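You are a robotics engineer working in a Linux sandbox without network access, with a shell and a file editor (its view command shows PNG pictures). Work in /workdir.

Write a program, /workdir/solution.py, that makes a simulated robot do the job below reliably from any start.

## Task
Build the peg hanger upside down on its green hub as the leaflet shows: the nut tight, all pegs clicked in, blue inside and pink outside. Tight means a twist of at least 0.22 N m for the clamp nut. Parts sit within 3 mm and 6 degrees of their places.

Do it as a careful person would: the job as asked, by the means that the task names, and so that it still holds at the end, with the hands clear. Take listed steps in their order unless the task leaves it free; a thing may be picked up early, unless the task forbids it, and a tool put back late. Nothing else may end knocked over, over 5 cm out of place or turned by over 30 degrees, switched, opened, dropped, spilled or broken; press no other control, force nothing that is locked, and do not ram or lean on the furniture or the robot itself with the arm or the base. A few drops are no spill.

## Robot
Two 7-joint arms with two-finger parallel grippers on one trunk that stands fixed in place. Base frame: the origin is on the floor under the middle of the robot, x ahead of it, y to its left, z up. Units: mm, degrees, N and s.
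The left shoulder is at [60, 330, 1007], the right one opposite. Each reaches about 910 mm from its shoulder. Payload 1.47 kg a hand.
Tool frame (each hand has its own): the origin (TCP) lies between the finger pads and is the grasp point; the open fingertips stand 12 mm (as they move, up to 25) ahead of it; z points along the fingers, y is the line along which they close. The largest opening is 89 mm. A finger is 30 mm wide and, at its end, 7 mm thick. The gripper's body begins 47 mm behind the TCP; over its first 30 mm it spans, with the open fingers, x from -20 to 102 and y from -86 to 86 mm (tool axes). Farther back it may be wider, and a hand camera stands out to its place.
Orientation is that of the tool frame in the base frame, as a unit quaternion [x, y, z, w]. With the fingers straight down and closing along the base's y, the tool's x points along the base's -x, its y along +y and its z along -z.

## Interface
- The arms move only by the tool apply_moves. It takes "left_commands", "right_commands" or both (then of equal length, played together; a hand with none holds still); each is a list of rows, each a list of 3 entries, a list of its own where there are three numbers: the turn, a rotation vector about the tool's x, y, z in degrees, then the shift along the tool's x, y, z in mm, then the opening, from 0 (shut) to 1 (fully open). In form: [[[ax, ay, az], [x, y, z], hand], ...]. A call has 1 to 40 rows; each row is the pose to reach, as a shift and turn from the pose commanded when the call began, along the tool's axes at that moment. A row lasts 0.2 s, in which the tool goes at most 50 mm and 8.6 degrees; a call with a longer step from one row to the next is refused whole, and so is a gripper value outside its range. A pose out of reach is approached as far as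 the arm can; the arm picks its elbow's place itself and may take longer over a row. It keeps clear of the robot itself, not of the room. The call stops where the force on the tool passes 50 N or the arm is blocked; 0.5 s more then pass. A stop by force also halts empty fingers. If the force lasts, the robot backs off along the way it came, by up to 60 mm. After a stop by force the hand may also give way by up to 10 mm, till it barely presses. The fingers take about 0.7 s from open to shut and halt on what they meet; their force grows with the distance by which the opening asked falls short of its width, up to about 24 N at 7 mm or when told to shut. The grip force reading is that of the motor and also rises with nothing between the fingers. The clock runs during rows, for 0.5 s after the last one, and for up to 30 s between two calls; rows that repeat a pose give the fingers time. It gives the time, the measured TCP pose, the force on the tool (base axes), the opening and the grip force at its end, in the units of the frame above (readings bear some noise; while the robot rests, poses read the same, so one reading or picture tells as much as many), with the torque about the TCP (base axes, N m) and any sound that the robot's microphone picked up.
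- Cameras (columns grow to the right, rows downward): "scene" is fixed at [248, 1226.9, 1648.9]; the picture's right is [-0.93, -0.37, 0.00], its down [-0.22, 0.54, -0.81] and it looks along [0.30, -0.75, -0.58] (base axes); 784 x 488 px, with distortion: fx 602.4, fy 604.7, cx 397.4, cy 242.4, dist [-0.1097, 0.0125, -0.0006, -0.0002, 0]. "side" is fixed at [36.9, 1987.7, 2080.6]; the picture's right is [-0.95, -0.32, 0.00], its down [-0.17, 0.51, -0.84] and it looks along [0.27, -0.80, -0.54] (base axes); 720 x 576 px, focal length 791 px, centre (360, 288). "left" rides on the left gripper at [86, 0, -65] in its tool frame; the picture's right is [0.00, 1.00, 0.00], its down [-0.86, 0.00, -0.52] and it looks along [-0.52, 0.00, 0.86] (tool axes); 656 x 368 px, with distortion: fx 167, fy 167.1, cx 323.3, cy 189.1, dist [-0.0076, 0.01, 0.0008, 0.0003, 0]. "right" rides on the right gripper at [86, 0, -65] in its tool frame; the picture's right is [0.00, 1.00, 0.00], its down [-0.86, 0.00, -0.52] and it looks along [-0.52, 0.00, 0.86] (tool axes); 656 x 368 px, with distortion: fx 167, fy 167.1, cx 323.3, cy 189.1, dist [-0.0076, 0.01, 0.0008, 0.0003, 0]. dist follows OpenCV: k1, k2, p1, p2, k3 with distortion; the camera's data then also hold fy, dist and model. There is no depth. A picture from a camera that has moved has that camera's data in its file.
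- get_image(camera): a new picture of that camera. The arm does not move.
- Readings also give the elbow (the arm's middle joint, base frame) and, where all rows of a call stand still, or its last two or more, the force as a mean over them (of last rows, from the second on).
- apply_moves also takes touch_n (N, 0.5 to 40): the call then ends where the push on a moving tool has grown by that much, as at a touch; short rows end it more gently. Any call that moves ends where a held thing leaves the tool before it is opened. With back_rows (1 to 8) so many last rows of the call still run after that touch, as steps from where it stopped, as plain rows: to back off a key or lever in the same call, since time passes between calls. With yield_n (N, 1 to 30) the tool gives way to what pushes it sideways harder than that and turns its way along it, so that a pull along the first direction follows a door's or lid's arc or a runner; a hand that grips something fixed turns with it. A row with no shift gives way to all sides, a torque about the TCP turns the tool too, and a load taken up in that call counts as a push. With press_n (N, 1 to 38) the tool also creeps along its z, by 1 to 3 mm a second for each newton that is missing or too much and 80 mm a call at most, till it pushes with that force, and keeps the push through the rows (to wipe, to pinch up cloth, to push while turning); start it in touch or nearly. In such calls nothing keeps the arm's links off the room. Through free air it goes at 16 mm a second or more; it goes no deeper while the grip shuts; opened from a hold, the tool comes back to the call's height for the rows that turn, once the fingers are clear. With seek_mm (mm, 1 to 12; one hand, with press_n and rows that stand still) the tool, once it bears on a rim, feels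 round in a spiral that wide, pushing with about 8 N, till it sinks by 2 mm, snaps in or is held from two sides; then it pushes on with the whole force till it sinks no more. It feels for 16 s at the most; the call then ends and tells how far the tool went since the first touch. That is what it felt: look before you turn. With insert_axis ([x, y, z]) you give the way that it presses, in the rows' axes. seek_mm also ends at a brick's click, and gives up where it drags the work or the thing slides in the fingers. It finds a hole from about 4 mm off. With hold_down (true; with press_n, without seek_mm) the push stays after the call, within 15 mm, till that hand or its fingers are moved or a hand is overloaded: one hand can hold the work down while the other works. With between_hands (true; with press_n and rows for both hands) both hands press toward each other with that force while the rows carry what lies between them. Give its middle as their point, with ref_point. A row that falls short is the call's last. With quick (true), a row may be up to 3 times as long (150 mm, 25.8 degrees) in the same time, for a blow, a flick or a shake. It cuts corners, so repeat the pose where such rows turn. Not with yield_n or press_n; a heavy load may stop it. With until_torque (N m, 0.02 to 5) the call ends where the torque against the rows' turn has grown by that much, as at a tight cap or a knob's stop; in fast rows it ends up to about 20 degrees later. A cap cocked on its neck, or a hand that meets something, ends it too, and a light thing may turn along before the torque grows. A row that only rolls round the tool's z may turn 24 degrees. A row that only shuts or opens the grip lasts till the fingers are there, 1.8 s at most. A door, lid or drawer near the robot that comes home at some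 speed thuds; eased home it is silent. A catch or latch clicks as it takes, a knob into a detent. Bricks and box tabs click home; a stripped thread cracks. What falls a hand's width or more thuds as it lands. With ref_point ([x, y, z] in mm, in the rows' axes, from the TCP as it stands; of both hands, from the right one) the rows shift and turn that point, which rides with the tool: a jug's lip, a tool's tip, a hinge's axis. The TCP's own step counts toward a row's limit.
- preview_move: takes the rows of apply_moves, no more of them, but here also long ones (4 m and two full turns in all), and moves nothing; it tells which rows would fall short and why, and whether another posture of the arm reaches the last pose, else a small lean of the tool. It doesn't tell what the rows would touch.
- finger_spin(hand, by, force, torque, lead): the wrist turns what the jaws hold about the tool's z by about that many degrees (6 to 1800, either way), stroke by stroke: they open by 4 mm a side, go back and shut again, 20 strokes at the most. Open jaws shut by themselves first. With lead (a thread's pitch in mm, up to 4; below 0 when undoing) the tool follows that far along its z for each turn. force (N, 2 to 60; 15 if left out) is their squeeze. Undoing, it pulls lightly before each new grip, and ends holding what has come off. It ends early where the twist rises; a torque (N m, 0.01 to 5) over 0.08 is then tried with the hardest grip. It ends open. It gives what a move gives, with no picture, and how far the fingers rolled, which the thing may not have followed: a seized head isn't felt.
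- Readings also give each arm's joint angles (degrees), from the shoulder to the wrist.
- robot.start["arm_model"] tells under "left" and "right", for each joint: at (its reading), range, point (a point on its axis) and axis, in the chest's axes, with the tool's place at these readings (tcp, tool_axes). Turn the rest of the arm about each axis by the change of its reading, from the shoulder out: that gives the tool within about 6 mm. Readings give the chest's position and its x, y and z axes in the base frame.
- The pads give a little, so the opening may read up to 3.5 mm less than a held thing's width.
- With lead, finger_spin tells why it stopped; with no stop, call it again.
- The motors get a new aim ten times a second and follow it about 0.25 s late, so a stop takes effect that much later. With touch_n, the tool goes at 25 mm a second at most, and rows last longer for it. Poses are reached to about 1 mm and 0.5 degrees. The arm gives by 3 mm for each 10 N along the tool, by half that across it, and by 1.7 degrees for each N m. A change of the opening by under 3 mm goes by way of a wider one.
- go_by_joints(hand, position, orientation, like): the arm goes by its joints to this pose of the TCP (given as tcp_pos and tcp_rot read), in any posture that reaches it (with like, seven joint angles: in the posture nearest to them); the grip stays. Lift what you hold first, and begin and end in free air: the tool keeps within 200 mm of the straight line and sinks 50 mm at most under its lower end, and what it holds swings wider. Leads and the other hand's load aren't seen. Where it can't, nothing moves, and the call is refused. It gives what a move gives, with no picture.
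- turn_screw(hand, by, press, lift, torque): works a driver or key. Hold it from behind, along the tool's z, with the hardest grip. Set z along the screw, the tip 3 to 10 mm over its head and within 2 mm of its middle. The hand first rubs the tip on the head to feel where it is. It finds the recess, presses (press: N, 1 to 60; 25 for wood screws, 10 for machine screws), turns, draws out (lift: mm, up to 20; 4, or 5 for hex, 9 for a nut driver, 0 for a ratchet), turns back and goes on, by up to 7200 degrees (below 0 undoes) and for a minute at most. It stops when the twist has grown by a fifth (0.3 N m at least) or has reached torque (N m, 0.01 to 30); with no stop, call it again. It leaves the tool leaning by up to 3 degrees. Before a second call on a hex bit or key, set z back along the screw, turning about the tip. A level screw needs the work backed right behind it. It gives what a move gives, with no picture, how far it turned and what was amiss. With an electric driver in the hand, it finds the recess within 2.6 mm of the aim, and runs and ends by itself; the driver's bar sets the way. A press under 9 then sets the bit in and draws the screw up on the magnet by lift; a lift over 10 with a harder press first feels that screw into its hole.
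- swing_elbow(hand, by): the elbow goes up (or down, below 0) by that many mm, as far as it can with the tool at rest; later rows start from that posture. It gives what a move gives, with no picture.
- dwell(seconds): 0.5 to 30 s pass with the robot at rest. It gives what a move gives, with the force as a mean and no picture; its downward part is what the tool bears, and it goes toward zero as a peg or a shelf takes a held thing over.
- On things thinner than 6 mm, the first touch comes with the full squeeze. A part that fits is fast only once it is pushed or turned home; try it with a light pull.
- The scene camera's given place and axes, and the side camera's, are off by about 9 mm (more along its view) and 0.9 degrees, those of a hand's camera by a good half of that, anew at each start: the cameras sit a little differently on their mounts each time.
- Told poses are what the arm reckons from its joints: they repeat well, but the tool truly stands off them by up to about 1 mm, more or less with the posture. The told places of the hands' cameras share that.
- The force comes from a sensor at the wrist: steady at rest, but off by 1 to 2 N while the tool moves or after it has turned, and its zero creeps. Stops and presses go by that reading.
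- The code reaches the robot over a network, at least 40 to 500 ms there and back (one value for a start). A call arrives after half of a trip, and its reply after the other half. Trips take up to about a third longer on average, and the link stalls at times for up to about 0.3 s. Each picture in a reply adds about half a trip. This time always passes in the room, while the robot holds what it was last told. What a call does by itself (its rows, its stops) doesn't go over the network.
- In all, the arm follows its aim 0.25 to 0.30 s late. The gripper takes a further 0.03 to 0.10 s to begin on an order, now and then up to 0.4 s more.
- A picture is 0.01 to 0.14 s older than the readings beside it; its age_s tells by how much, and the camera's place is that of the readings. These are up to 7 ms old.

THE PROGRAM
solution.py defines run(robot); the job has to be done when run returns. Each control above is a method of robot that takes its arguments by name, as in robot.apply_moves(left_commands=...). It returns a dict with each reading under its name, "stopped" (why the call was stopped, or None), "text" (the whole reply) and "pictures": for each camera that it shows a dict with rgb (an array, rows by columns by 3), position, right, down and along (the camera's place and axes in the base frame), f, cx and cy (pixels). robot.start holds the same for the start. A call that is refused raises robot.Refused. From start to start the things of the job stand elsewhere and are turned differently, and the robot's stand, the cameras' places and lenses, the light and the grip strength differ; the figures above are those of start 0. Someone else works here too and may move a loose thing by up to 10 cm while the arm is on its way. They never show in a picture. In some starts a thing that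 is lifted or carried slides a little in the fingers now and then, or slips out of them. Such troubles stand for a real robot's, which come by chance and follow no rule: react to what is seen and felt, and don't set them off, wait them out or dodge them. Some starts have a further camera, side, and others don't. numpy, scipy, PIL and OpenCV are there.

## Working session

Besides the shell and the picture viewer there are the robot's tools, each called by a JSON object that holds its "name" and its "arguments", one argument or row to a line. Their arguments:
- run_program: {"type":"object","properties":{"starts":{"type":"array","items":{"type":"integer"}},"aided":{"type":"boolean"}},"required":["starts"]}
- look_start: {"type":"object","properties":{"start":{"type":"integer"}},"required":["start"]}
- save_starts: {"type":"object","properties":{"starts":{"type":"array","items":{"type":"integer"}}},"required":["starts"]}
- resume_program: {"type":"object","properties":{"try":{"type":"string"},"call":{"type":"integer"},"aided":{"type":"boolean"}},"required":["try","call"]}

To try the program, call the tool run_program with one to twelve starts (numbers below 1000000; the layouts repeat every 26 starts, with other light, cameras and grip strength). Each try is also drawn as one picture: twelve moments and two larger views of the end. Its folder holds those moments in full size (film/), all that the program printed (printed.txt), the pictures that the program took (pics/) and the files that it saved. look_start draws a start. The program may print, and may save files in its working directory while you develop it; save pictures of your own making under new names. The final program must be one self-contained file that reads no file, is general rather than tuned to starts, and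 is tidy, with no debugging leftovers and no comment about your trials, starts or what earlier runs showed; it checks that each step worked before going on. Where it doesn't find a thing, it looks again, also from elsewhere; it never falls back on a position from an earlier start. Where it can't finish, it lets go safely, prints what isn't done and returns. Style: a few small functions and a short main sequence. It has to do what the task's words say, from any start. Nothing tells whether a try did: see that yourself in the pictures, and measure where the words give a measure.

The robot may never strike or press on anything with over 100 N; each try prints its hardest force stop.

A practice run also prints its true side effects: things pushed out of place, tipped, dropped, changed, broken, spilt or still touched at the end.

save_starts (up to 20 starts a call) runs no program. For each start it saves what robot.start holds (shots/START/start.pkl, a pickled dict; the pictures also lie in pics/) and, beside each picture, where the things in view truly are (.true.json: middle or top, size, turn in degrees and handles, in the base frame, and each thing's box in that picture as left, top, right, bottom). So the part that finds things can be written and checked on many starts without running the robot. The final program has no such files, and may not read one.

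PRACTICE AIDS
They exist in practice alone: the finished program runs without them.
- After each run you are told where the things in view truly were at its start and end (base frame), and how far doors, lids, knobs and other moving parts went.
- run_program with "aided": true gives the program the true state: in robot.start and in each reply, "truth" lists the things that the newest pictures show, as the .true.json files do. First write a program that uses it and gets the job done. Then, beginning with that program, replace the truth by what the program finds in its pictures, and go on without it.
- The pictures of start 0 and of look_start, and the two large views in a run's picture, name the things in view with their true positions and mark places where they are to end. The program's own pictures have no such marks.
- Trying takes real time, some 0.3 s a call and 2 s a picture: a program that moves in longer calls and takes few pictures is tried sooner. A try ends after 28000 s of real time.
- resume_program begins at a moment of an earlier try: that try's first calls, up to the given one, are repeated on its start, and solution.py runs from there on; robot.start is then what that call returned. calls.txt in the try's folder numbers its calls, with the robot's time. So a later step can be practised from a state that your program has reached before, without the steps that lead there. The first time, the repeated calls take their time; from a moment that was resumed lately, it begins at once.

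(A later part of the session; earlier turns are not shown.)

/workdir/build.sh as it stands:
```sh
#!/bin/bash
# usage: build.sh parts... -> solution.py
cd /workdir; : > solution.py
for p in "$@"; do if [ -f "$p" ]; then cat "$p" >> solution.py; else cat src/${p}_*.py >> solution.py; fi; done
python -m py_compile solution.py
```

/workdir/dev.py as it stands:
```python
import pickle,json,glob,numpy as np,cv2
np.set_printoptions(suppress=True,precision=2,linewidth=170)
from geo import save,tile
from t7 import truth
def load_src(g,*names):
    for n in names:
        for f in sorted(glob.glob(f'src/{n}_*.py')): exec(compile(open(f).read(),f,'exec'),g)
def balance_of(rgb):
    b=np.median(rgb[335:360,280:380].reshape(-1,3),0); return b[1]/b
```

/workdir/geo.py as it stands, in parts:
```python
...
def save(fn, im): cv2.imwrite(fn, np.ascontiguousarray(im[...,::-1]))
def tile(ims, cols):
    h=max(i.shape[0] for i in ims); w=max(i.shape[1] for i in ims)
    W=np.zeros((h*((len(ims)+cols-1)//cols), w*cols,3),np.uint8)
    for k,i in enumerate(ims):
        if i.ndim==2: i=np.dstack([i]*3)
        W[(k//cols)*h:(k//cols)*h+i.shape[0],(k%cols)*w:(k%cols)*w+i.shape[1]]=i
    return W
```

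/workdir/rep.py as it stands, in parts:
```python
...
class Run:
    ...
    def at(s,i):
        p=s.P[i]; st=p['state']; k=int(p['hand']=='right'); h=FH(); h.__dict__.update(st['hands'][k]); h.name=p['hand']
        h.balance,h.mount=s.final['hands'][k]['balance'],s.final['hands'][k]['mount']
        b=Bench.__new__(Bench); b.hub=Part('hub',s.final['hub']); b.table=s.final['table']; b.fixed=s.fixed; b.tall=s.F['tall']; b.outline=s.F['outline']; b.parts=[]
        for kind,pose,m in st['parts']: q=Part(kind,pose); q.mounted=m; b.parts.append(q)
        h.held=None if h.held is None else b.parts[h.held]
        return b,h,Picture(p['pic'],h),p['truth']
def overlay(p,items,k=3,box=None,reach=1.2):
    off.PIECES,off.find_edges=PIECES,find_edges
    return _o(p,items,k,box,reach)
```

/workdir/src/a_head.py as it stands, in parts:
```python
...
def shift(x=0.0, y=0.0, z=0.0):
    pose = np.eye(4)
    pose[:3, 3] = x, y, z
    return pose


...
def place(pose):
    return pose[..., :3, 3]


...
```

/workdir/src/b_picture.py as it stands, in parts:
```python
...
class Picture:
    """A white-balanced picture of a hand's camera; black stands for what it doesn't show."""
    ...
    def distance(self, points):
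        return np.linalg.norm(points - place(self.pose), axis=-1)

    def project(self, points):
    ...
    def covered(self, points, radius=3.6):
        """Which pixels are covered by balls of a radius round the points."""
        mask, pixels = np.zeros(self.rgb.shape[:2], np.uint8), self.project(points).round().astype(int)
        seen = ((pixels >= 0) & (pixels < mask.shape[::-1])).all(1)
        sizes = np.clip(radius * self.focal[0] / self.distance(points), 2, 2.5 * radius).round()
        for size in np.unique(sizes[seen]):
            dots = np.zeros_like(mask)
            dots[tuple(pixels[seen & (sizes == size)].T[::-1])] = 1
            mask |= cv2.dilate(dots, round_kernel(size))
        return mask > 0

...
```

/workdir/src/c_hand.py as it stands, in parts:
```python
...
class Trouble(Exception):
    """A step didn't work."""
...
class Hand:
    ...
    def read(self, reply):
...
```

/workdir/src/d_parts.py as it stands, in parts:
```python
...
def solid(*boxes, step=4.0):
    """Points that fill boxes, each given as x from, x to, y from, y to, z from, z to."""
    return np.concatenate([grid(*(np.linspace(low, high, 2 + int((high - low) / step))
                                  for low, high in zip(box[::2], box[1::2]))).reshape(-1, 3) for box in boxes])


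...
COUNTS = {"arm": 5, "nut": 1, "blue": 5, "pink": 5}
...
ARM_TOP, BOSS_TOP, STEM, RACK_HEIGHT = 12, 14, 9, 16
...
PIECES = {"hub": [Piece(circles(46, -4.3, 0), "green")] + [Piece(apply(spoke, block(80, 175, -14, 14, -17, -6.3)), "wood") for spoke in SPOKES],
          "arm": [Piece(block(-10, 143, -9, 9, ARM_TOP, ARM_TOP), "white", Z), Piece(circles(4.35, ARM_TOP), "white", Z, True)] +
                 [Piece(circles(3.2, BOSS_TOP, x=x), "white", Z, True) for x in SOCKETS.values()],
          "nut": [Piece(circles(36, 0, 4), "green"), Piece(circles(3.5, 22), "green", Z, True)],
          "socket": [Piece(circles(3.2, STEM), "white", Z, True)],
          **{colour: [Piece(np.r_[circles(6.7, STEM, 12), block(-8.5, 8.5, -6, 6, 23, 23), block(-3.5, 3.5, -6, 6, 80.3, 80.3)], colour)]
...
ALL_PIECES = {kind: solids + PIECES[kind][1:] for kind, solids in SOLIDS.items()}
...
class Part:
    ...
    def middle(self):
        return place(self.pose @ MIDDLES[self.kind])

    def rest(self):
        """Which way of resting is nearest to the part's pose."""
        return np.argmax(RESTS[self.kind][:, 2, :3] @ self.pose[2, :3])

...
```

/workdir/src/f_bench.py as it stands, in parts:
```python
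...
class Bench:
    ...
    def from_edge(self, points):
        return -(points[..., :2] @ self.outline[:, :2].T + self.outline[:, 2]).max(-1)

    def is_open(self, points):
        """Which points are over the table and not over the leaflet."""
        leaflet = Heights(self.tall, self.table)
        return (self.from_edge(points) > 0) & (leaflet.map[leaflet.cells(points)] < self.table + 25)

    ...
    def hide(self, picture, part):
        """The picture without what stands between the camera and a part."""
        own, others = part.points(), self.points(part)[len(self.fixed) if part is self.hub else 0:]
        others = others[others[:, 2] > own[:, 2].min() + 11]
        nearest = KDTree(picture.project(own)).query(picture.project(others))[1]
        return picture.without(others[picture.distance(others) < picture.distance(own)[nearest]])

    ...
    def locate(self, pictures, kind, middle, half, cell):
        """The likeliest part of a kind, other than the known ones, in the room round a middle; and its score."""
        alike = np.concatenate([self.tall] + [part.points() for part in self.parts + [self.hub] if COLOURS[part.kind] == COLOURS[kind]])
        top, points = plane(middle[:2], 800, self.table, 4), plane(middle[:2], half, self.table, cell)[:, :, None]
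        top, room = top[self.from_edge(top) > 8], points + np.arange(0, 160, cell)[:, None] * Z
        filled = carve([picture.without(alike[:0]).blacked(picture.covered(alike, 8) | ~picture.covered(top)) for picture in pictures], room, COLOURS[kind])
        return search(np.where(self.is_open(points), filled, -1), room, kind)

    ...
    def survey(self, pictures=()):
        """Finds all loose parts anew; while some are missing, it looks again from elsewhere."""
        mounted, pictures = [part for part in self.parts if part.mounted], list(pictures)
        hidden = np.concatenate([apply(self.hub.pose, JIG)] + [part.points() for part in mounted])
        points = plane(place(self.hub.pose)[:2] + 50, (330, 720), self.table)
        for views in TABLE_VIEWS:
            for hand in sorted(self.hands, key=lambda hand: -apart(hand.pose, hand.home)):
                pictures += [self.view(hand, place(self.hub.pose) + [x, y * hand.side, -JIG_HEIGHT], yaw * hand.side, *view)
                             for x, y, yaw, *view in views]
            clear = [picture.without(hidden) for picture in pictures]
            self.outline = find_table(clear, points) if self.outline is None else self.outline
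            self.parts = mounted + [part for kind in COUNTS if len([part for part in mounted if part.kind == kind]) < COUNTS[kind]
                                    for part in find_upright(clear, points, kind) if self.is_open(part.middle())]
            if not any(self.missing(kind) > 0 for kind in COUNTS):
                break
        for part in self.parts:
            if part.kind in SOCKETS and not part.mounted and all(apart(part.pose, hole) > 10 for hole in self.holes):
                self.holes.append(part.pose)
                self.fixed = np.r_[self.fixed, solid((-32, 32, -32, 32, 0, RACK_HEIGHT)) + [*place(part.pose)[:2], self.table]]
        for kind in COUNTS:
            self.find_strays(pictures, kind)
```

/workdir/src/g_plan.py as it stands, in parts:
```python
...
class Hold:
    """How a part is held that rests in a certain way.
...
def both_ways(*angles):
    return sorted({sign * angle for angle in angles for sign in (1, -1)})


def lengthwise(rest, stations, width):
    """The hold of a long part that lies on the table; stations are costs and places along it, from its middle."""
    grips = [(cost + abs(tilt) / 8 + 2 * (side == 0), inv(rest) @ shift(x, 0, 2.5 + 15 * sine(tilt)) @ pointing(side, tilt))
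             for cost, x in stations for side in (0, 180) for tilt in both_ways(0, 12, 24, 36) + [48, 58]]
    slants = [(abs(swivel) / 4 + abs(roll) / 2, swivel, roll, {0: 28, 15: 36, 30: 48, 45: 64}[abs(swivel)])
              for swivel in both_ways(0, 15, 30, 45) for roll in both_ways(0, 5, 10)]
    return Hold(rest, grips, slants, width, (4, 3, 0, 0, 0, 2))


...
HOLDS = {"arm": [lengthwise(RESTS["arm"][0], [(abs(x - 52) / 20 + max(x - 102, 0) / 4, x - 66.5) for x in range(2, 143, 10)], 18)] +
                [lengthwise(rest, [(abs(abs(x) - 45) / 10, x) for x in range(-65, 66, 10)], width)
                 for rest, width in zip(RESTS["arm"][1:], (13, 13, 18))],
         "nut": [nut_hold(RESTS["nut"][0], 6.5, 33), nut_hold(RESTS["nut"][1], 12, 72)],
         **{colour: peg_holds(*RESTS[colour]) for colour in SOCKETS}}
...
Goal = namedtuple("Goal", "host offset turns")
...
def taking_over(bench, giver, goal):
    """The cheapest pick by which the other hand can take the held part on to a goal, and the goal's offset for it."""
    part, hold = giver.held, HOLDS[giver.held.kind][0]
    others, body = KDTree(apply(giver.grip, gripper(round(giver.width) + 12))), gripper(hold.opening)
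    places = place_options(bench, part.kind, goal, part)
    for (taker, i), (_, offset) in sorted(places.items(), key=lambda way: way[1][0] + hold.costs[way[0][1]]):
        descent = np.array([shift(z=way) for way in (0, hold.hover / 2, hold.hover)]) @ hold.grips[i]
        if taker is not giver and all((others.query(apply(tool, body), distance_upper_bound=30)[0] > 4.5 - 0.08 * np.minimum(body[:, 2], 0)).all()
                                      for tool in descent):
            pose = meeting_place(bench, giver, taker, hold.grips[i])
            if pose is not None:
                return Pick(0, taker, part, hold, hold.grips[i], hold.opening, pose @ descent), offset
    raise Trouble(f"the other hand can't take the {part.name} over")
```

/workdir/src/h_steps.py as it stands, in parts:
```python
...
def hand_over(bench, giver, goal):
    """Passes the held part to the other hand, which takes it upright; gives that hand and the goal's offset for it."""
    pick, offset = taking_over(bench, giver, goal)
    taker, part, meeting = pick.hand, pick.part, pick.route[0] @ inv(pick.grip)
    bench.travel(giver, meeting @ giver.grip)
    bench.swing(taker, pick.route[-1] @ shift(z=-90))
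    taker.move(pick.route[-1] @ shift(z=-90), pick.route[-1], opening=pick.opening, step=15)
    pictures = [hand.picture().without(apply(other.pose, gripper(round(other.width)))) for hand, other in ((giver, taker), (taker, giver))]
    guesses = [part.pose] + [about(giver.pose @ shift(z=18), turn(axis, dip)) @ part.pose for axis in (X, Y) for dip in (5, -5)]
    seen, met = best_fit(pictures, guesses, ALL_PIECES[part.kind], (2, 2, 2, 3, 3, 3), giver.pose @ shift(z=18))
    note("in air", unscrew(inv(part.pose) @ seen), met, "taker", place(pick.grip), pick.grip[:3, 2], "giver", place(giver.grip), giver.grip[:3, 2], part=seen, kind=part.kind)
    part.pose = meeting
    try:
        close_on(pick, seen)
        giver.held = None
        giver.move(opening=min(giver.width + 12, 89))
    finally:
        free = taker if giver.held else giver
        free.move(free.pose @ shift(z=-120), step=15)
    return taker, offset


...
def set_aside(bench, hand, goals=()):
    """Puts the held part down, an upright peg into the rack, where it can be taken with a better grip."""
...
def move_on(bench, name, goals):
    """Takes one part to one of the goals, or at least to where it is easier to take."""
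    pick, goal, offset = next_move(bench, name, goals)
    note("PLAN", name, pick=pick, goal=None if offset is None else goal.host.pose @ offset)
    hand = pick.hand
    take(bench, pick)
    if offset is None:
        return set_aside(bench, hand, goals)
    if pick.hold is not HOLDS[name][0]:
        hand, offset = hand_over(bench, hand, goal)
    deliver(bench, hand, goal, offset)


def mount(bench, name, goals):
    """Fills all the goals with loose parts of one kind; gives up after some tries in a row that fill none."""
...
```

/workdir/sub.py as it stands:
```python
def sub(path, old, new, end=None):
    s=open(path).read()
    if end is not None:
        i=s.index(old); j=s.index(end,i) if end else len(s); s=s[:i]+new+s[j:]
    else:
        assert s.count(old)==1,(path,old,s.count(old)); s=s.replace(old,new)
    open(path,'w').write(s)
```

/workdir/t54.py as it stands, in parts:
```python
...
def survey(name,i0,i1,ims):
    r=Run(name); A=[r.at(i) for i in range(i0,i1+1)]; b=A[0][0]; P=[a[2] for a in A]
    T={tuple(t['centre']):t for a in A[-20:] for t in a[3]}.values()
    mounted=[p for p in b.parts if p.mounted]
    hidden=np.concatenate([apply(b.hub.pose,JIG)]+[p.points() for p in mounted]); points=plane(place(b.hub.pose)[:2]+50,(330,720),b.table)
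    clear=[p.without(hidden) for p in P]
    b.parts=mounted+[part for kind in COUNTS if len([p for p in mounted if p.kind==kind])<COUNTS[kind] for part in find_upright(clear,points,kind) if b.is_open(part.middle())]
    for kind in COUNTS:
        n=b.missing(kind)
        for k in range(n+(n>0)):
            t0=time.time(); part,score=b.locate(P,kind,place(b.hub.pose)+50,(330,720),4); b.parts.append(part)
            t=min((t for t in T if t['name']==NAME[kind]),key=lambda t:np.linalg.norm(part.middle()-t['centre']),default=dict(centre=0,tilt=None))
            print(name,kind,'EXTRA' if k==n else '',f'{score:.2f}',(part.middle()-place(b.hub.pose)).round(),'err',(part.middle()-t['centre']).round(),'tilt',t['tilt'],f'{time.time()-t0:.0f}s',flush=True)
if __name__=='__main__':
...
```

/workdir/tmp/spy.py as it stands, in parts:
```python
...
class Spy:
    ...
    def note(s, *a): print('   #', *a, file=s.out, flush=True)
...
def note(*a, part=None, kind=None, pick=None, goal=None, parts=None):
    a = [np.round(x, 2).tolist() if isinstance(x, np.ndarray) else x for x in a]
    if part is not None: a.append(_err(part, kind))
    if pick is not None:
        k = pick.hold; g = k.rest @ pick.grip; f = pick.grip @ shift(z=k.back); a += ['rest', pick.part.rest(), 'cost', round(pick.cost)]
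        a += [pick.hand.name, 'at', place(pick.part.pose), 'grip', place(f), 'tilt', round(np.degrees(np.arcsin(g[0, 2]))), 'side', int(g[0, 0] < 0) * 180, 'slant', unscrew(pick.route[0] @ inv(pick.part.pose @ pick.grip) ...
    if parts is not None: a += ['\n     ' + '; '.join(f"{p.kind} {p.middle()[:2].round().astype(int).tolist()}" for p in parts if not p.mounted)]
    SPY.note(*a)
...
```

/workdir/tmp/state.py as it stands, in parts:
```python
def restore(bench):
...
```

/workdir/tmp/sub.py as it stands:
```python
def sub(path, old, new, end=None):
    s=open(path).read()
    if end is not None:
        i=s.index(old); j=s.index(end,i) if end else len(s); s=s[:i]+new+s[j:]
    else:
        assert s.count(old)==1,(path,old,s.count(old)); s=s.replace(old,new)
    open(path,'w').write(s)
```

View /workdir/tmp/a.png

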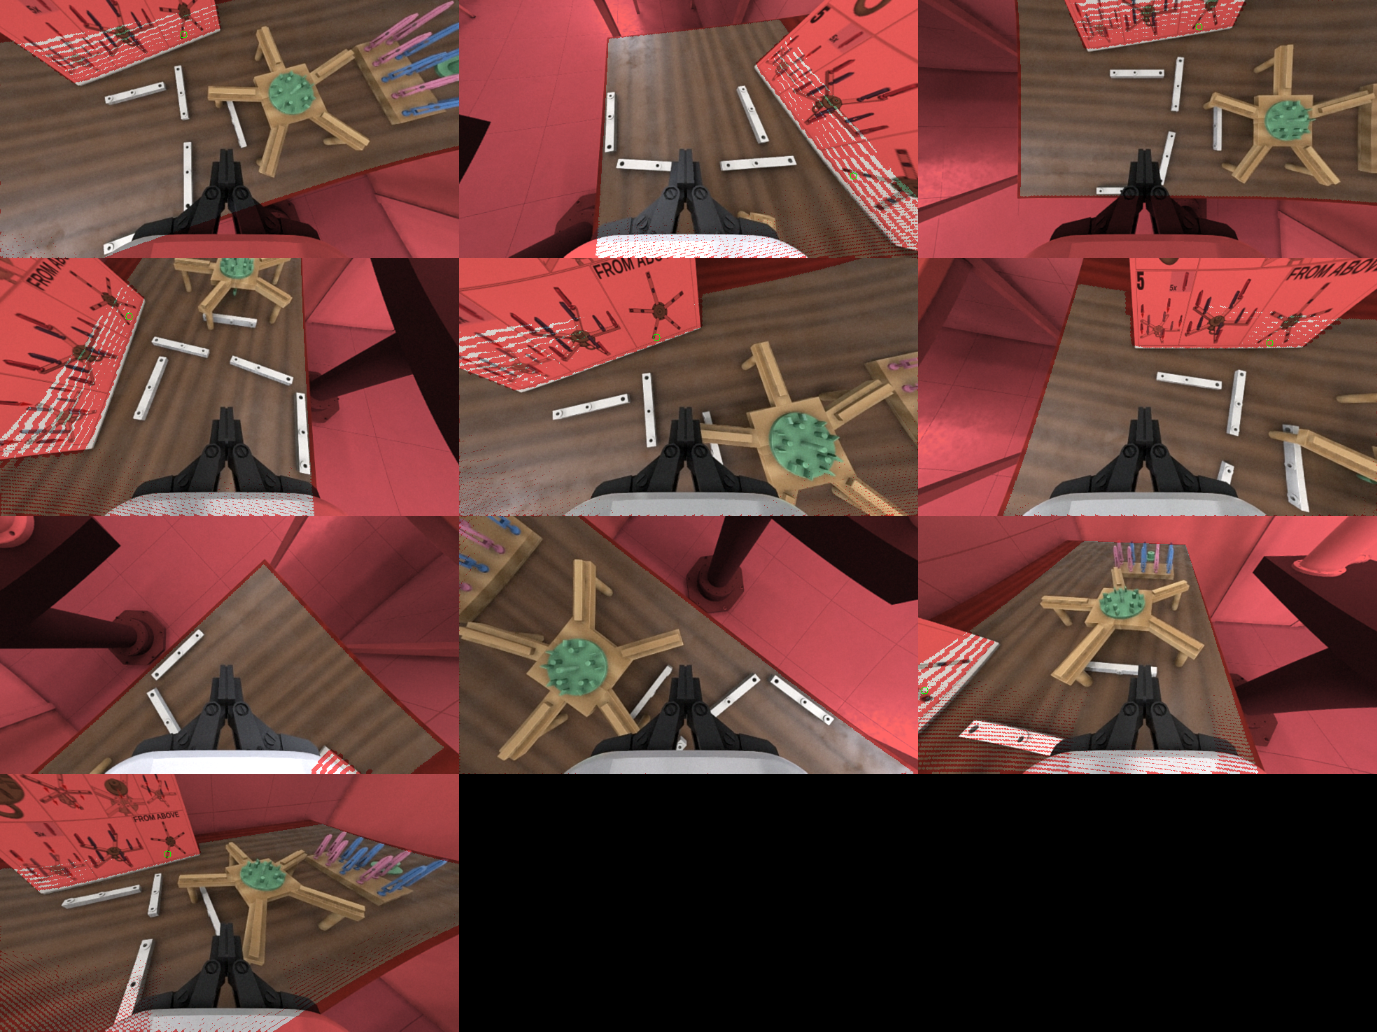

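```bash
cd /workdir && export OMP_NUM_THREADS=1 && python - <<'EOF'
from sub import sub
sub('src/b_picture.py','''        sizes = np.clip(radius * self.focal[0] / self.distance(points), 2, 2.5 * radius).round()
''','''        stretch = 1 + (((pixels - self.centre) / self.focal) ** 2).sum(1)
        sizes = np.clip(radius * self.focal[0] * stretch / self.distance(points), 2, 2.5 * radius).round()
''')
sub('src/f_bench.py','picture.covered(alike, 8)','picture.covered(alike, 9)')
sub('t54.py',"            print(name,kind,","            print(name[4:],kind,")
sub('t54.py',"(part.middle()-place(b.hub.pose)).round(),'err',(part.middle()-t['centre']).round(),'tilt',t['tilt'],f'{time.time()-t0:.0f}s',flush=True)","(part.middle()-place(b.hub.pose)).round().astype(int).tolist(),'err',round(np.linalg.norm(part.middle()-t['centre'])),'t',t['tilt'],flush=True)")
EOF
(python t54.py 028_start3:0:19 027_start2:3 027_start11:1 027_start12:1 027_start23:1 021_start27 021_start28 021_start47 > tmp/o1.txt 2>&1 &  python t54.py 021_start{30,31,34,35,43} > tmp/o2.txt 2>&1; wait); cat tmp/o1.txt tmp/o2.txt | cut -c6- | paste - - -
```

```text
3 blue  0.63 [-92, -176, -64] err 4 t 91	3 blue EXTRA -0.01 [388, 42, -67] err 313 t 0	2 blue  0.73 [1, -253, -65] err 2 t 94
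2 blue  0.68 [-24, -139, -66] err 1 t 94	2 blue  0.67 [-27, -281, -20] err 6 t 17	2 blue EXTRA -0.02 [-27, 688, -51] err 603 t 0
11 arm  0.27 [-27, 121, -62] err 25 t 90	11 arm EXTRA 0.19 [-188, 429, -9] err 72 t 0	12 arm  0.29 [325, 1, -37] err 289 t 0
12 arm EXTRA 0.18 [-155, 445, -21] err 49 t 0	23 blue  0.74 [17, -207, -65] err 4 t 94	23 blue EXTRA -0.02 [-63, 692, -51] err 901 t 94
23 pink  0.56 [43, -284, -22] err 4 t 15	23 pink EXTRA -0.01 [396, -379, -67] err 318 t 0	27 blue  0.43 [60, -238, -65] err 3 t 94
27 blue  0.25 [68, -168, -66] err 2 t 94	27 blue  -0.01 [67, -167, -67] err 2 t 94	27 blue EXTRA -0.01 [71, -168, -67] err 4 t 94
27 pink  0.63 [84, -354, -25] err 1 t 14	27 pink  0.56 [-45, -209, -65] err 3 t 94	27 pink EXTRA -0.01 [411, 538, -67] err 729 t 91
28 arm  0.79 [-70, 188, -46] err 905 t None	28 arm  0.76 [-65, 54, 7] err 934 t None	28 arm  0.74 [-8, 246, -54] err 946 t None
28 arm  0.35 [-19, 154, -57] err 918 t None	28 arm EXTRA 0.17 [94, 555, -58] err 1121 t None	28 nut  0.89 [-37, -177, -56] err 912 t None
28 nut EXTRA -0.06 [-2, 3, -12] err 951 t None	28 blue  0.72 [30, -358, -51] err 1004 t None	28 blue  0.62 [6, -212, -66] err 936 t None
28 blue  0.42 [23, -150, -62] err 937 t None	28 blue EXTRA -0.02 [-27, 692, -50] err 1139 t None	28 pink  0.69 [183, -162, -65] err 1041 t None
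28 pink  0.30 [8, -81, -63] err 918 t None	28 pink  0.09 [-13, -82, -66] err 904 t None	28 pink EXTRA 0.03 [-42, -89, -65] err 888 t None
47 arm  0.71 [2, 221, -51] err 1 t 14	47 arm  0.50 [-17, 175, -62] err 5 t 90	47 arm  0.46 [140, 100, -60] err 9 t 90
47 arm  0.35 [337, 42, -43] err 208 t 90	47 arm EXTRA 0.37 [-72, 136, -60] err 10 t 90	47 blue  0.67 [43, -344, -23] err 4 t 17
47 blue  0.59 [-21, -329, -52] err 2 t 91	47 blue EXTRA -0.02 [-181, 688, -50] err 639 t 102	47 pink  0.37 [20, -288, -17] err 9 t 19
47 pink  0.19 [53, -220, -65] err 2 t 91	47 pink  0.09 [-83, 59, -59] err 5 t 102	47 pink EXTRA -0.01 [413, -399, -67] err 376 t 17
30 arm  0.79 [-9, -18, 15] err 4 t 120	30 arm  0.74 [-79, 175, -51] err 8 t 9	30 arm  0.33 [-19, 144, -61] err 4 t 90
30 arm EXTRA 0.09 [311, 30, -17] err 192 t 0	30 blue  0.66 [3, -329, -51] err 3 t 91	30 blue  0.34 [19, -108, -64] err 3 t 94
30 blue EXTRA -0.01 [420, 701, -67] err 903 t 94	30 pink  0.73 [92, -344, -28] err 3 t 15	30 pink EXTRA -0.01 [394, 638, -63] err 835 t 94
31 arm  0.53 [81, 103, -21] err 4 t 36	31 arm  0.37 [341, 40, -53] err 223 t 0	31 arm EXTRA 0.29 [-106, 166, -47] err 22 t 0
31 blue  0.83 [-8, -219, -65] err 10 t 94	31 blue  0.72 [-25, -321, -52] err 3 t 91	31 blue  0.50 [-13, -132, -64] err 8 t 91
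31 blue  0.42 [14, -232, -67] err 4 t 91	31 blue EXTRA -0.02 [-109, 688, -50] err 819 t 91	31 pink  0.62 [-7, -209, -67] err 15 t 94
31 pink  0.60 [92, -285, -22] err 5 t 15	31 pink  0.45 [-52, -235, -52] err 25 t 94	31 pink  0.44 [-88, -393, -65] err 3 t 91
31 pink EXTRA 0.12 [4, -185, -63] err 10 t 94	34 blue  0.54 [20, -149, -64] err 3 t 94	34 blue  0.54 [119, 88, -65] err 2 t 91
34 blue  0.46 [60, -214, -66] err 2 t 91	34 blue EXTRA -0.02 [-175, 684, -51] err 664 t 91	34 pink  0.77 [12, -227, -64] err 4 t 91
34 pink  0.50 [31, -216, -46] err 20 t 82	34 pink  0.41 [93, -217, -64] err 3 t 94	34 pink EXTRA 0.04 [47, -221, -61] err 6 t 82
35 blue  0.52 [-145, 71, -66] err 4 t 91	35 blue  0.44 [28, -132, -66] err 2 t 91	35 blue  0.05 [393, 709, -64] err 834 t 91
35 blue EXTRA 0.00 [373, 678, -64] err 798 t 91	43 nut  0.24 [71, -80, -34] err 6 t 68	43 nut EXTRA -0.01 [397, -442, -64] err 484 t 68
43 blue  0.78 [-29, -235, -66] err 2 t 91	43 blue  0.73 [-45, -294, -51] err 5 t 94	43 blue  0.69 [-37, -177, -64] err 3 t 91
43 blue EXTRA 0.03 [-48, -304, -50] err 6 t 94		
```

```bash
cd /workdir && export OMP_NUM_THREADS=1 && python - <<'EOF'
from sub import sub
sub('src/f_bench.py','top[self.from_edge(top) > 8]','top[self.is_open(top) & (self.from_edge(top) > 8)]')
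sub('t54.py',"    for kind in COUNTS:\n        n=","    for kind in ['arm']:\n        n=")
sub('t54.py',"range(n+(n>0))","range(n+2*(n>0))")
sub('t54.py',"k==n","k>=n")
EOF
(python t54.py 027_start11:1 027_start12:1 021_start47 > tmp/o1.txt 2>&1 &  python t54.py 021_start{30,31,28} > tmp/o2.txt 2>&1; wait); cat tmp/o1.txt tmp/o2.txt | cut -c6- | paste - - -; python - <<'EOF'
import re
L=open('runs/027_start12/trace.txt').read().split('\n'); k=[i for i,l in enumerate(L) if '# survey' in l][1]; j=max(i for i in range(k) if 'TROUBLE' in L[i])
print([int(l.split()[3]) for l in L[j:k] if ' pic ' in l])
EOF
```

```text
11 arm  0.34 [-4, 120, -62] err 4 t 90	11 arm EXTRA 0.19 [-189, 436, -14] err 73 t 0	11 arm EXTRA 0.01 [379, -657, -66] err 866 t 90
12 arm  0.18 [-154, 446, -21] err 50 t 0	12 arm EXTRA 0.14 [-172, 446, -47] err 21 t 0	12 arm EXTRA -0.01 [331, -687, -67] err 778 t 0
47 arm  0.71 [2, 221, -51] err 1 t 14	47 arm  0.50 [-17, 175, -62] err 6 t 90	47 arm  0.47 [142, 99, -62] err 8 t 90
47 arm  0.37 [-72, 136, -59] err 11 t 90	47 arm EXTRA 0.03 [53, -676, -62] err 775 t 90	47 arm EXTRA 0.00 [360, -682, -62] err 807 t 90
30 arm  0.79 [-9, -18, 15] err 4 t 120	30 arm  0.74 [-79, 174, -50] err 9 t 9	30 arm  0.34 [-17, 145, -61] err 5 t 90
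30 arm EXTRA -0.01 [-213, -678, -59] err 691 t 120	30 arm EXTRA -0.01 [383, 674, -61] err 410 t 0	31 arm  0.53 [81, 103, -21] err 4 t 36
31 arm  0.29 [-106, 166, -47] err 22 t 0	31 arm EXTRA 0.13 [-156, 379, -42] err 26 t 0	31 arm EXTRA 0.14 [-153, 374, -12] err 56 t 0
28 arm  0.79 [-71, 188, -46] err 904 t None	28 arm  0.76 [-65, 54, 7] err 934 t None	28 arm  0.74 [-8, 246, -54] err 946 t None
28 arm  0.35 [-19, 154, -57] err 918 t None	28 arm EXTRA 0.21 [94, 555, -62] err 1118 t None	28 arm EXTRA -0.01 [-241, -689, -67] err 1046 t None
[27, 28, 29, 30, 31, 32, 33, 34, 35, 36, 37, 38, 39, 40, 41, 42, 43, 44, 45, 46]
```

```bash
cd /workdir && export OMP_NUM_THREADS=1
cat > t56.py <<'EOF'
# crops round a true place in given pictures: t56.py RUN x y z i0 i1   (place relative to hub)
from rep import *
import sys
r=Run(sys.argv[1]); ims=[]; d=np.array(list(map(float,sys.argv[2:5])))
for i in range(int(sys.argv[5]),int(sys.argv[6])+1):
    b,h,p,t=r.at(i); c=p.project(place(b.hub.pose)+d).round().astype(int); w=70
    if not(0<c[0]<656 and 0<c[1]<368): continue
    im=np.pad(np.clip(p.rgb*1.3,0,255).astype(np.uint8),((200,200),(200,200),(0,0)))[c[1]+200-w:c[1]+200+w,c[0]+200-w:c[0]+200+w]
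    im=cv2.resize(im,(280,280),interpolation=cv2.INTER_CUBIC); cv2.putText(im,str(i),(3,14),0,.5,(255,255,0),1); ims.append(im)
save('tmp/a.png',tile(ims,5))
EOF
python t56.py 027_start12 40 35 -66 27 46
```

```text
(no output)
```

View /workdir/tmp/a.png

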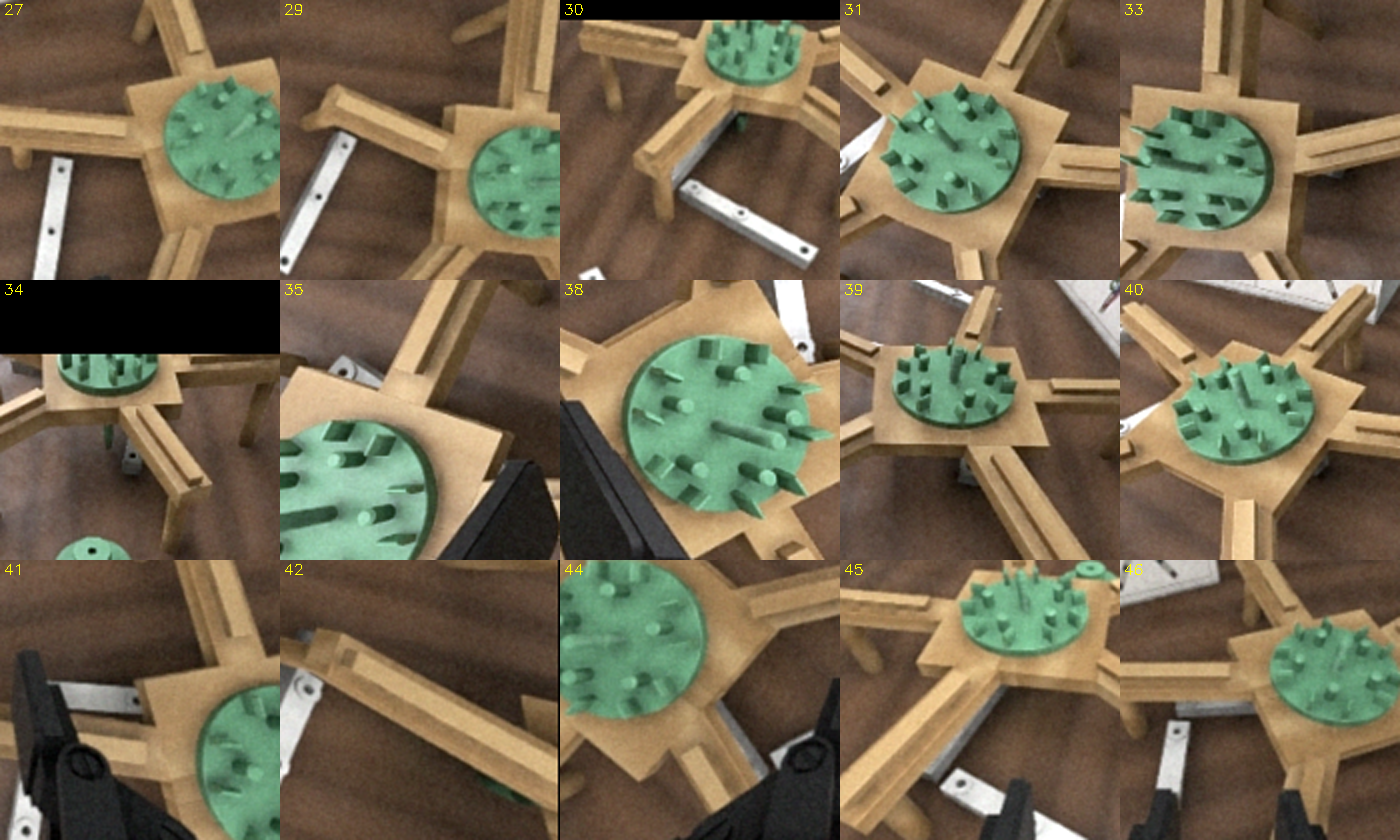

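```bash
cd /workdir && export OMP_NUM_THREADS=1 && python mkstate.py 027_start3 60 && ./build.sh a b c d e e2 f g h tmp/spy.py tmp/state.py tmp/exp.py
```

```text
347 261516
```

{"name": "resume_program", "arguments": {
  "try": "027_start3",
  "call": 342,
  "aided": true
}}

```text
start 3: the program ran to its end; ended at 965 s after 178 calls; force stops 0; side effects: none; picture: runs/029_start3/film.png
truly, at the start (base frame, mm): hanger arm middle [339.0, 467.0, 727.0], turned 19.0 degrees; hanger arm middle [399.0, 168.0, 727.0], turned 178.0 degrees; hanger arm middle [380.0, 262.0, 727.0], turned -6.0 degrees; hanger arm middle [562.0, 181.0, 727.0], turned 37.0 degrees; hanger arm middle [491.0, 327.0, 727.0], turned -97.0 degrees; swivel peg middle [332.0, -235.0, 767.0], turned 0.0 degrees; swivel peg middle [380.0, -235.0, 767.0], turned 0.0 degrees; swivel peg middle [428.0, -295.0, 767.0], turned 0.0 degrees; swivel peg middle [476.0, -235.0, 767.0], turned 0.0 degrees; swivel peg middle [332.0, -295.0, 767.0], turned 0.0 degrees; swivel peg middle [524.0, -295.0, 767.0], turned 0.0 degrees; swivel peg middle [428.0, -235.0, 767.0], turned 0.0 degrees; swivel peg middle [524.0, -235.0, 767.0], turned 0.0 degrees; swivel peg middle [476.0, -295.0, 767.0], turned 0.0 degrees; swivel peg middle [380.0, -295.0, 767.0], turned 0.0 degrees; clamp nut middle [693.0, 9.0, 731.0], turned -32.0 degrees
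truly, at the end (base frame, mm): hanger arm middle [366.0, 104.0, 801.0], turned 145.0 degrees; hanger arm middle [475.0, -38.0, 801.0], turned -69.0 degrees; hanger arm middle [469.0, 140.0, 801.0], turned 74.0 degrees; hanger arm middle [369.0, -7.0, 801.0], turned -141.0 degrees; hanger arm middle [536.0, 53.0, 801.0], turned 3.0 degrees; swivel peg middle [331.0, -127.0, 727.0], turned -70.0 degrees; swivel peg middle [380.0, -235.0, 767.0], turned 0.0 degrees; swivel peg middle [542.0, 53.0, 840.0], turned 1.0 degrees; swivel peg middle [476.0, -235.0, 767.0], turned 0.0 degrees; swivel peg middle [332.0, -295.0, 767.0], turned 0.0 degrees; swivel peg middle [524.0, -295.0, 767.0], turned 0.0 degrees; swivel peg middle [361.0, 108.0, 840.0], turned -36.0 degrees; swivel peg middle [524.0, -235.0, 767.0], turned 0.0 degrees; swivel peg middle [471.0, 146.0, 840.0], turned 71.0 degrees; swivel peg middle [380.0, -295.0, 767.0], turned 0.0 degrees; clamp nut middle [443.0, 50.0, 817.0], turned -53.0 degrees
Stopped: the other hand can't take the blue peg over. Not fitted: 2 x blue peg, 5 x pink peg
END hub None arms 5 nut [817.0] pegs 3 outer [] tilt 0
```

```bash
cd /workdir && awk 'NR>84' runs/029_start3/trace.txt | grep -v " go_by\| pic " | cut -c1-260
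```

```text
   # coarse blue 0.82 ERR [0.7 3.2 1.3] yaw -162.8 tilt 91
91 837.0 apply r 1r  [391.4, -187.9, 815.2] F [0.2, 0.1, 0.5] w 89.0  
93 838.1 apply r 1r  [391.3, -189.1, 844.3] F [0.1, 0.3, 0.7] w 89.0  
96 842.5 apply r 2r  [424.3, -172.4, 813.4] F [0.4, 0.2, 0.0] w 89.0  
   # fine 0.72 True rest 3 [-0.6, -0.5, -0.5] ERR [-0.5 -0.3  0.7] yaw 0.1 tilt 91
   # survey 
     blue [332, -295]; pink [524, -295]; pink [524, -235]; pink [476, -235]; pink [379, -295]; pink [379, -234]; blue [398, -171]
   # no way press 0
105 851.8 apply r 1r  [378.1, -162.0, 844.9] F [0.3, -0.5, 1.5] w 89.0  cpu 1.9
111 863.3 apply l 4r  [387.3, -168.3, 780.2] F [-1.4, -0.9, 1.2] w 0.0  
   # RAKE press 90 3 yaw -10.852147144799659 tilt 55 [([398.0, -171.0, 727.0], 91, 169.0)]
113 866.9 apply l 15r {'touch_n': 2} [386.5, -168.5, 758.8] F [-0.2, 0.3, 0.1] w 0.0 ['stopped in row 15 (left hand): TOUCH'] 
114 869.8 apply l 11r {'press_n': 3} [347.3, -160.4, 749.7] F [-0.2, 0.6, -0.2] w 0.0  
115 871.5 apply l 2r  [347.5, -161.5, 779.8] F [-0.1, 0.4, -0.3] w 0.0  
   # AFTER [([401.0, -171.0, 727.0], 91, 171.0)]
122 881.4 apply l 1r  [384.0, -179.5, 892.5] F [-0.4, 1.3, -2.7] w 89.0  
   # coarse blue 0.74 ERR [-0.1  0.2  1.4] yaw 44.5 tilt 91
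136 901.6 apply r 1r  [394.8, -190.5, 815.9] F [0.0, 0.2, 1.1] w 89.0  
138 902.6 apply r 1r  [393.7, -190.2, 843.5] F [-0.1, 0.2, 0.4] w 89.0  
141 906.9 apply r 2r  [426.5, -174.0, 813.5] F [0.5, 0.0, -0.1] w 89.0  
   # fine 0.71 True rest 3 [-0.6, -0.5, -0.4] ERR [-0.2 -0.4  0.7] yaw 0.2 tilt 91
   # no way hook 90
   # no way press 45
   # PLAN blue rest 3 cost 6 left at [ 394.6 -211.2  728.4] grip [-0.   4.1 26.9] tilt -36 side 180 slant [ 0. -0. -0.] exit [0. 0. 0.] goal [473.5 -43.7 799.2 -72. ]
150 917.8 apply r 2r  [388.6, -159.8, 847.1] F [0.4, -0.1, 1.6] w 89.0  cpu 3.1
155 927.5 apply l 4r  [401.7, -170.8, 779.5] F [0.1, 1.2, -1.6] w 28.5  
   # last look blue [0.07, 0.15, 8.42, -0.0, -0.61, 0.01] [0.59, 0.0] ERR [1.4 7.9 0.7] yaw -0.4 tilt 91
157 929.8 apply l 8r {'touch_n': 5} [402.4, -162.6, 750.9] F [0.5, 0.0, 0.1] w 28.5  
158 930.8 apply l 1r  [402.3, -162.6, 751.0] F [0.3, -0.1, 0.1] w 15.7  
159 933.4 apply l 10r  [402.4, -161.6, 831.0] F [0.3, 0.1, -0.3] w 15.7  
165 943.9 apply l 5r  [322.5, -129.4, 771.2] F [0.2, -0.4, 1.5] w 15.7  
   # in hand blue ERR [-7.1 -2.3  0.9] yaw 0.2 tilt 91
167 947.2 apply l 14r {'touch_n': 3} [323.2, -129.2, 751.0] F [0.4, -0.5, 0.1] w 15.7 ['stopped in row 13 (left hand): TOUCH'] 
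168 948.2 apply l 1r  [323.2, -129.2, 750.9] F [0.5, -0.2, -0.4] w 28.5  
169 949.2 apply l 2r  [322.5, -129.0, 775.7] F [-0.2, -0.2, -0.3] w 28.5  
170 950.6 apply l 3r  [322.2, -129.0, 836.0] F [0.0, -0.2, -0.3] w 28.5  
```

```bash
cd /workdir && export OMP_NUM_THREADS=1 && grep -n " pic " runs/029_start3/trace.txt | tail -6 && cat > t57.py <<'EOF'
from rep import *
import rep,sys
r=Run(sys.argv[1]); ims=[]
for i in map(int,sys.argv[2:]):
    b,h,p,t=r.at(i); part=h.held or min((q for q in b.parts if not q.mounted),key=lambda q:np.linalg.norm(q.middle()-place(h.pose)))
    rep.PIECES['x']=ALL_PIECES[part.kind]
    ims.append(overlay(b.hide(p,part),[(part.pose,'x')],4,170)); ims.append(overlay(p,[],4,None)[::2,::2][:680,300:980])
save('tmp/a.png',np.hstack([cv2.resize(i,(500,500)) for i in ims]))
EOF
python t57.py 029_start3 $(grep " pic left" runs/029_start3/trace.txt | tail -2 | awk '{print $4}')
```

```text
152:144 pic right 32 
154:146 pic right 33 
157:149 pic right 34 
168:156 pic left 35 
179:166 pic left 36 
190:176 pic right 37 
```

View /workdir/tmp/a.png

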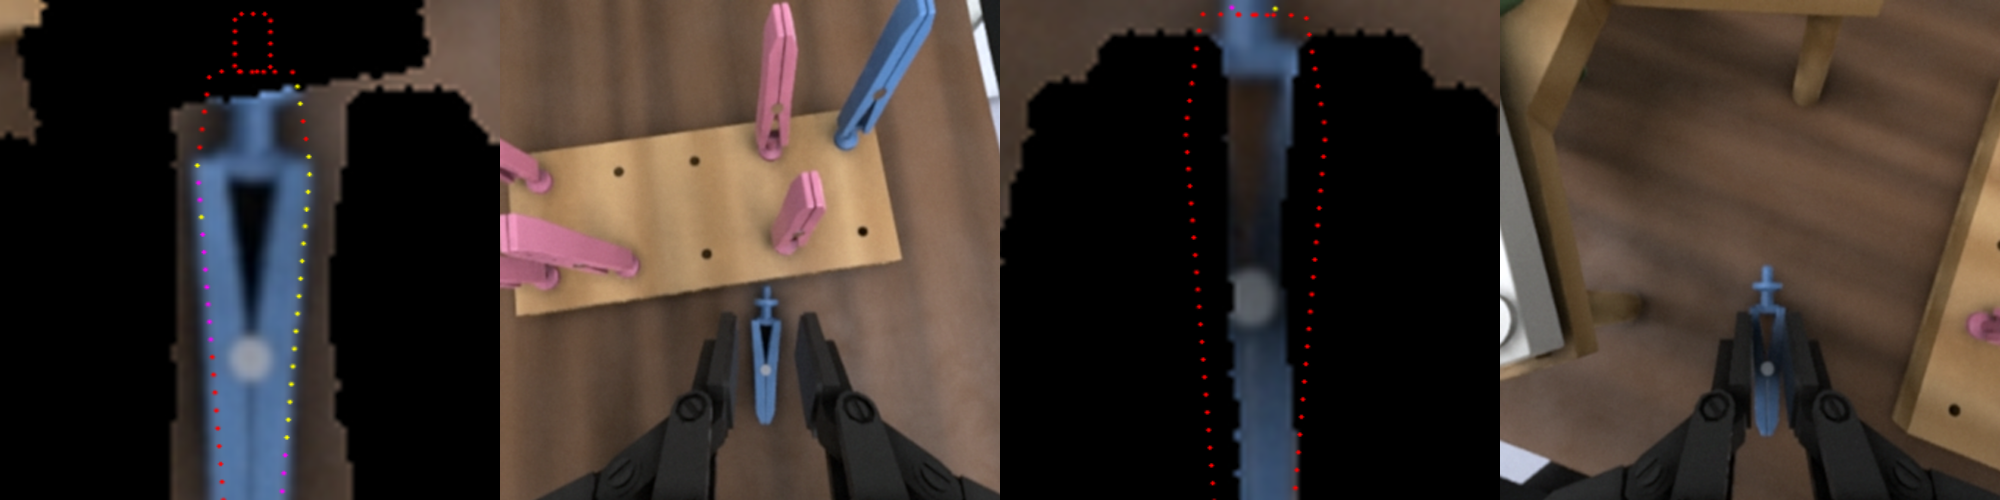

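```bash
cd /workdir && export OMP_NUM_THREADS=1 && python - <<'EOF'
from sub import sub
sub('src/g_plan.py','return Hold(rest, grips, slants, width, (4, 3, 0, 0, 0, 2))','return Hold(rest, grips, slants, width, (4 * (rest[2, 2] > 0.9), 3, 0, 0, 0, 2))')
sub('src/f_bench.py','solid((-32, 32, -32, 32, 0, RACK_HEIGHT))','solid((-24, 24, -24, 24, 0, RACK_HEIGHT))')
sub('src/g_plan.py','''    raise Trouble(f"the other hand can't take the {part.name} over")''','''    return None, None''')
sub('src/h_steps.py','''    """Passes the held part to the other hand, which takes it upright; gives that hand and the goal's offset for it."""
    pick, offset = taking_over(bench, giver, goal)
''','''    """Passes the held part to the other hand, if that can take it upright; gives the hand that has it and the goal's offset."""
    pick, offset = taking_over(bench, giver, goal)
    if not pick:
        return giver, None
''')
sub('src/h_steps.py','''    if offset is None:
        return set_aside(bench, hand, goals)
    if pick.hold is not HOLDS[name][0]:
        hand, offset = hand_over(bench, hand, goal)
''','''    if offset is not None and hand.hold is not HOLDS[name][0]:
        hand, offset = hand_over(bench, hand, goal)
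    if offset is None:
        return set_aside(bench, hand, goals)
''')
EOF
cp tmp/exp.py tmp/exp_rake.py; cat > tmp/exp.py <<'EOF'

def build(bench):
    restore(bench)
    bench.survey()
    note("survey", parts=bench.parts)
    arms = [part for part in bench.parts if part.mounted and part.kind == "arm"]
    turns = [(abs(yaw) / 3, yaw + side) for yaw in both_ways(0, 20, 45, 70) for side in (0, 180)]
    mount(bench, "blue", [Goal(arm, shift(73, 0, BOSS_TOP - STEM), turns) for arm in arms])
EOF
./build.sh a b c d e e2 f g h tmp/spy.py tmp/state.py tmp/exp.py
```

```text
(no output)
```

{"name": "resume_program", "arguments": {
  "try": "027_start3",
  "call": 342,
  "aided": true
}}

```text
start 3: the program ran to its end; ended at 1783 s after 695 calls; force stops 0; side effects: none; picture: runs/030_start3/film.png
truly, at the start (base frame, mm): hanger arm middle [339.0, 467.0, 727.0], turned 19.0 degrees; hanger arm middle [399.0, 168.0, 727.0], turned 178.0 degrees; hanger arm middle [380.0, 262.0, 727.0], turned -6.0 degrees; hanger arm middle [562.0, 181.0, 727.0], turned 37.0 degrees; hanger arm middle [491.0, 327.0, 727.0], turned -97.0 degrees; swivel peg middle [332.0, -235.0, 767.0], turned 0.0 degrees; swivel peg middle [380.0, -235.0, 767.0], turned 0.0 degrees; swivel peg middle [428.0, -295.0, 767.0], turned 0.0 degrees; swivel peg middle [476.0, -235.0, 767.0], turned 0.0 degrees; swivel peg middle [332.0, -295.0, 767.0], turned 0.0 degrees; swivel peg middle [524.0, -295.0, 767.0], turned 0.0 degrees; swivel peg middle [428.0, -235.0, 767.0], turned 0.0 degrees; swivel peg middle [524.0, -235.0, 767.0], turned 0.0 degrees; swivel peg middle [476.0, -295.0, 767.0], turned 0.0 degrees; swivel peg middle [380.0, -295.0, 767.0], turned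 0.0 degrees; clamp nut middle [693.0, 9.0, 731.0], turned -32.0 degrees
truly, at the end (base frame, mm): hanger arm middle [366.0, 105.0, 801.0], turned 145.0 degrees; hanger arm middle [474.0, -38.0, 801.0], turned -69.0 degrees; hanger arm middle [470.0, 140.0, 801.0], turned 73.0 degrees; hanger arm middle [368.0, -6.0, 801.0], turned -142.0 degrees; hanger arm middle [537.0, 48.0, 801.0], turned -2.0 degrees; swivel peg middle [476.0, -44.0, 840.0], turned 109.0 degrees; swivel peg middle [380.0, -235.0, 767.0], turned 0.0 degrees; swivel peg middle [543.0, 48.0, 840.0], turned 1.0 degrees; swivel peg middle [476.0, -235.0, 767.0], turned 0.0 degrees; swivel peg middle [363.0, -10.0, 840.0], turned -143.0 degrees; swivel peg middle [524.0, -295.0, 767.0], turned 0.0 degrees; swivel peg middle [361.0, 109.0, 840.0], turned -37.0 degrees; swivel peg middle [524.0, -235.0, 767.0], turned 0.0 degrees; swivel peg middle [472.0, 146.0, 840.0], turned 70.0 degrees; swivel peg middle [391.0, -297.0, 768.0], turned -15.0 degrees; clamp nut middle [443.0, 50.0, 817.0], turned -53.0 degrees
Looking again: the fingers didn't get hold of the blue peg.
Looking again: a blue peg isn't in its place.
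Looking again: the blue peg doesn't go into its place.
The peg hanger is built.
END hub None arms 5 nut [817.0] pegs 5 outer [] tilt 0
```

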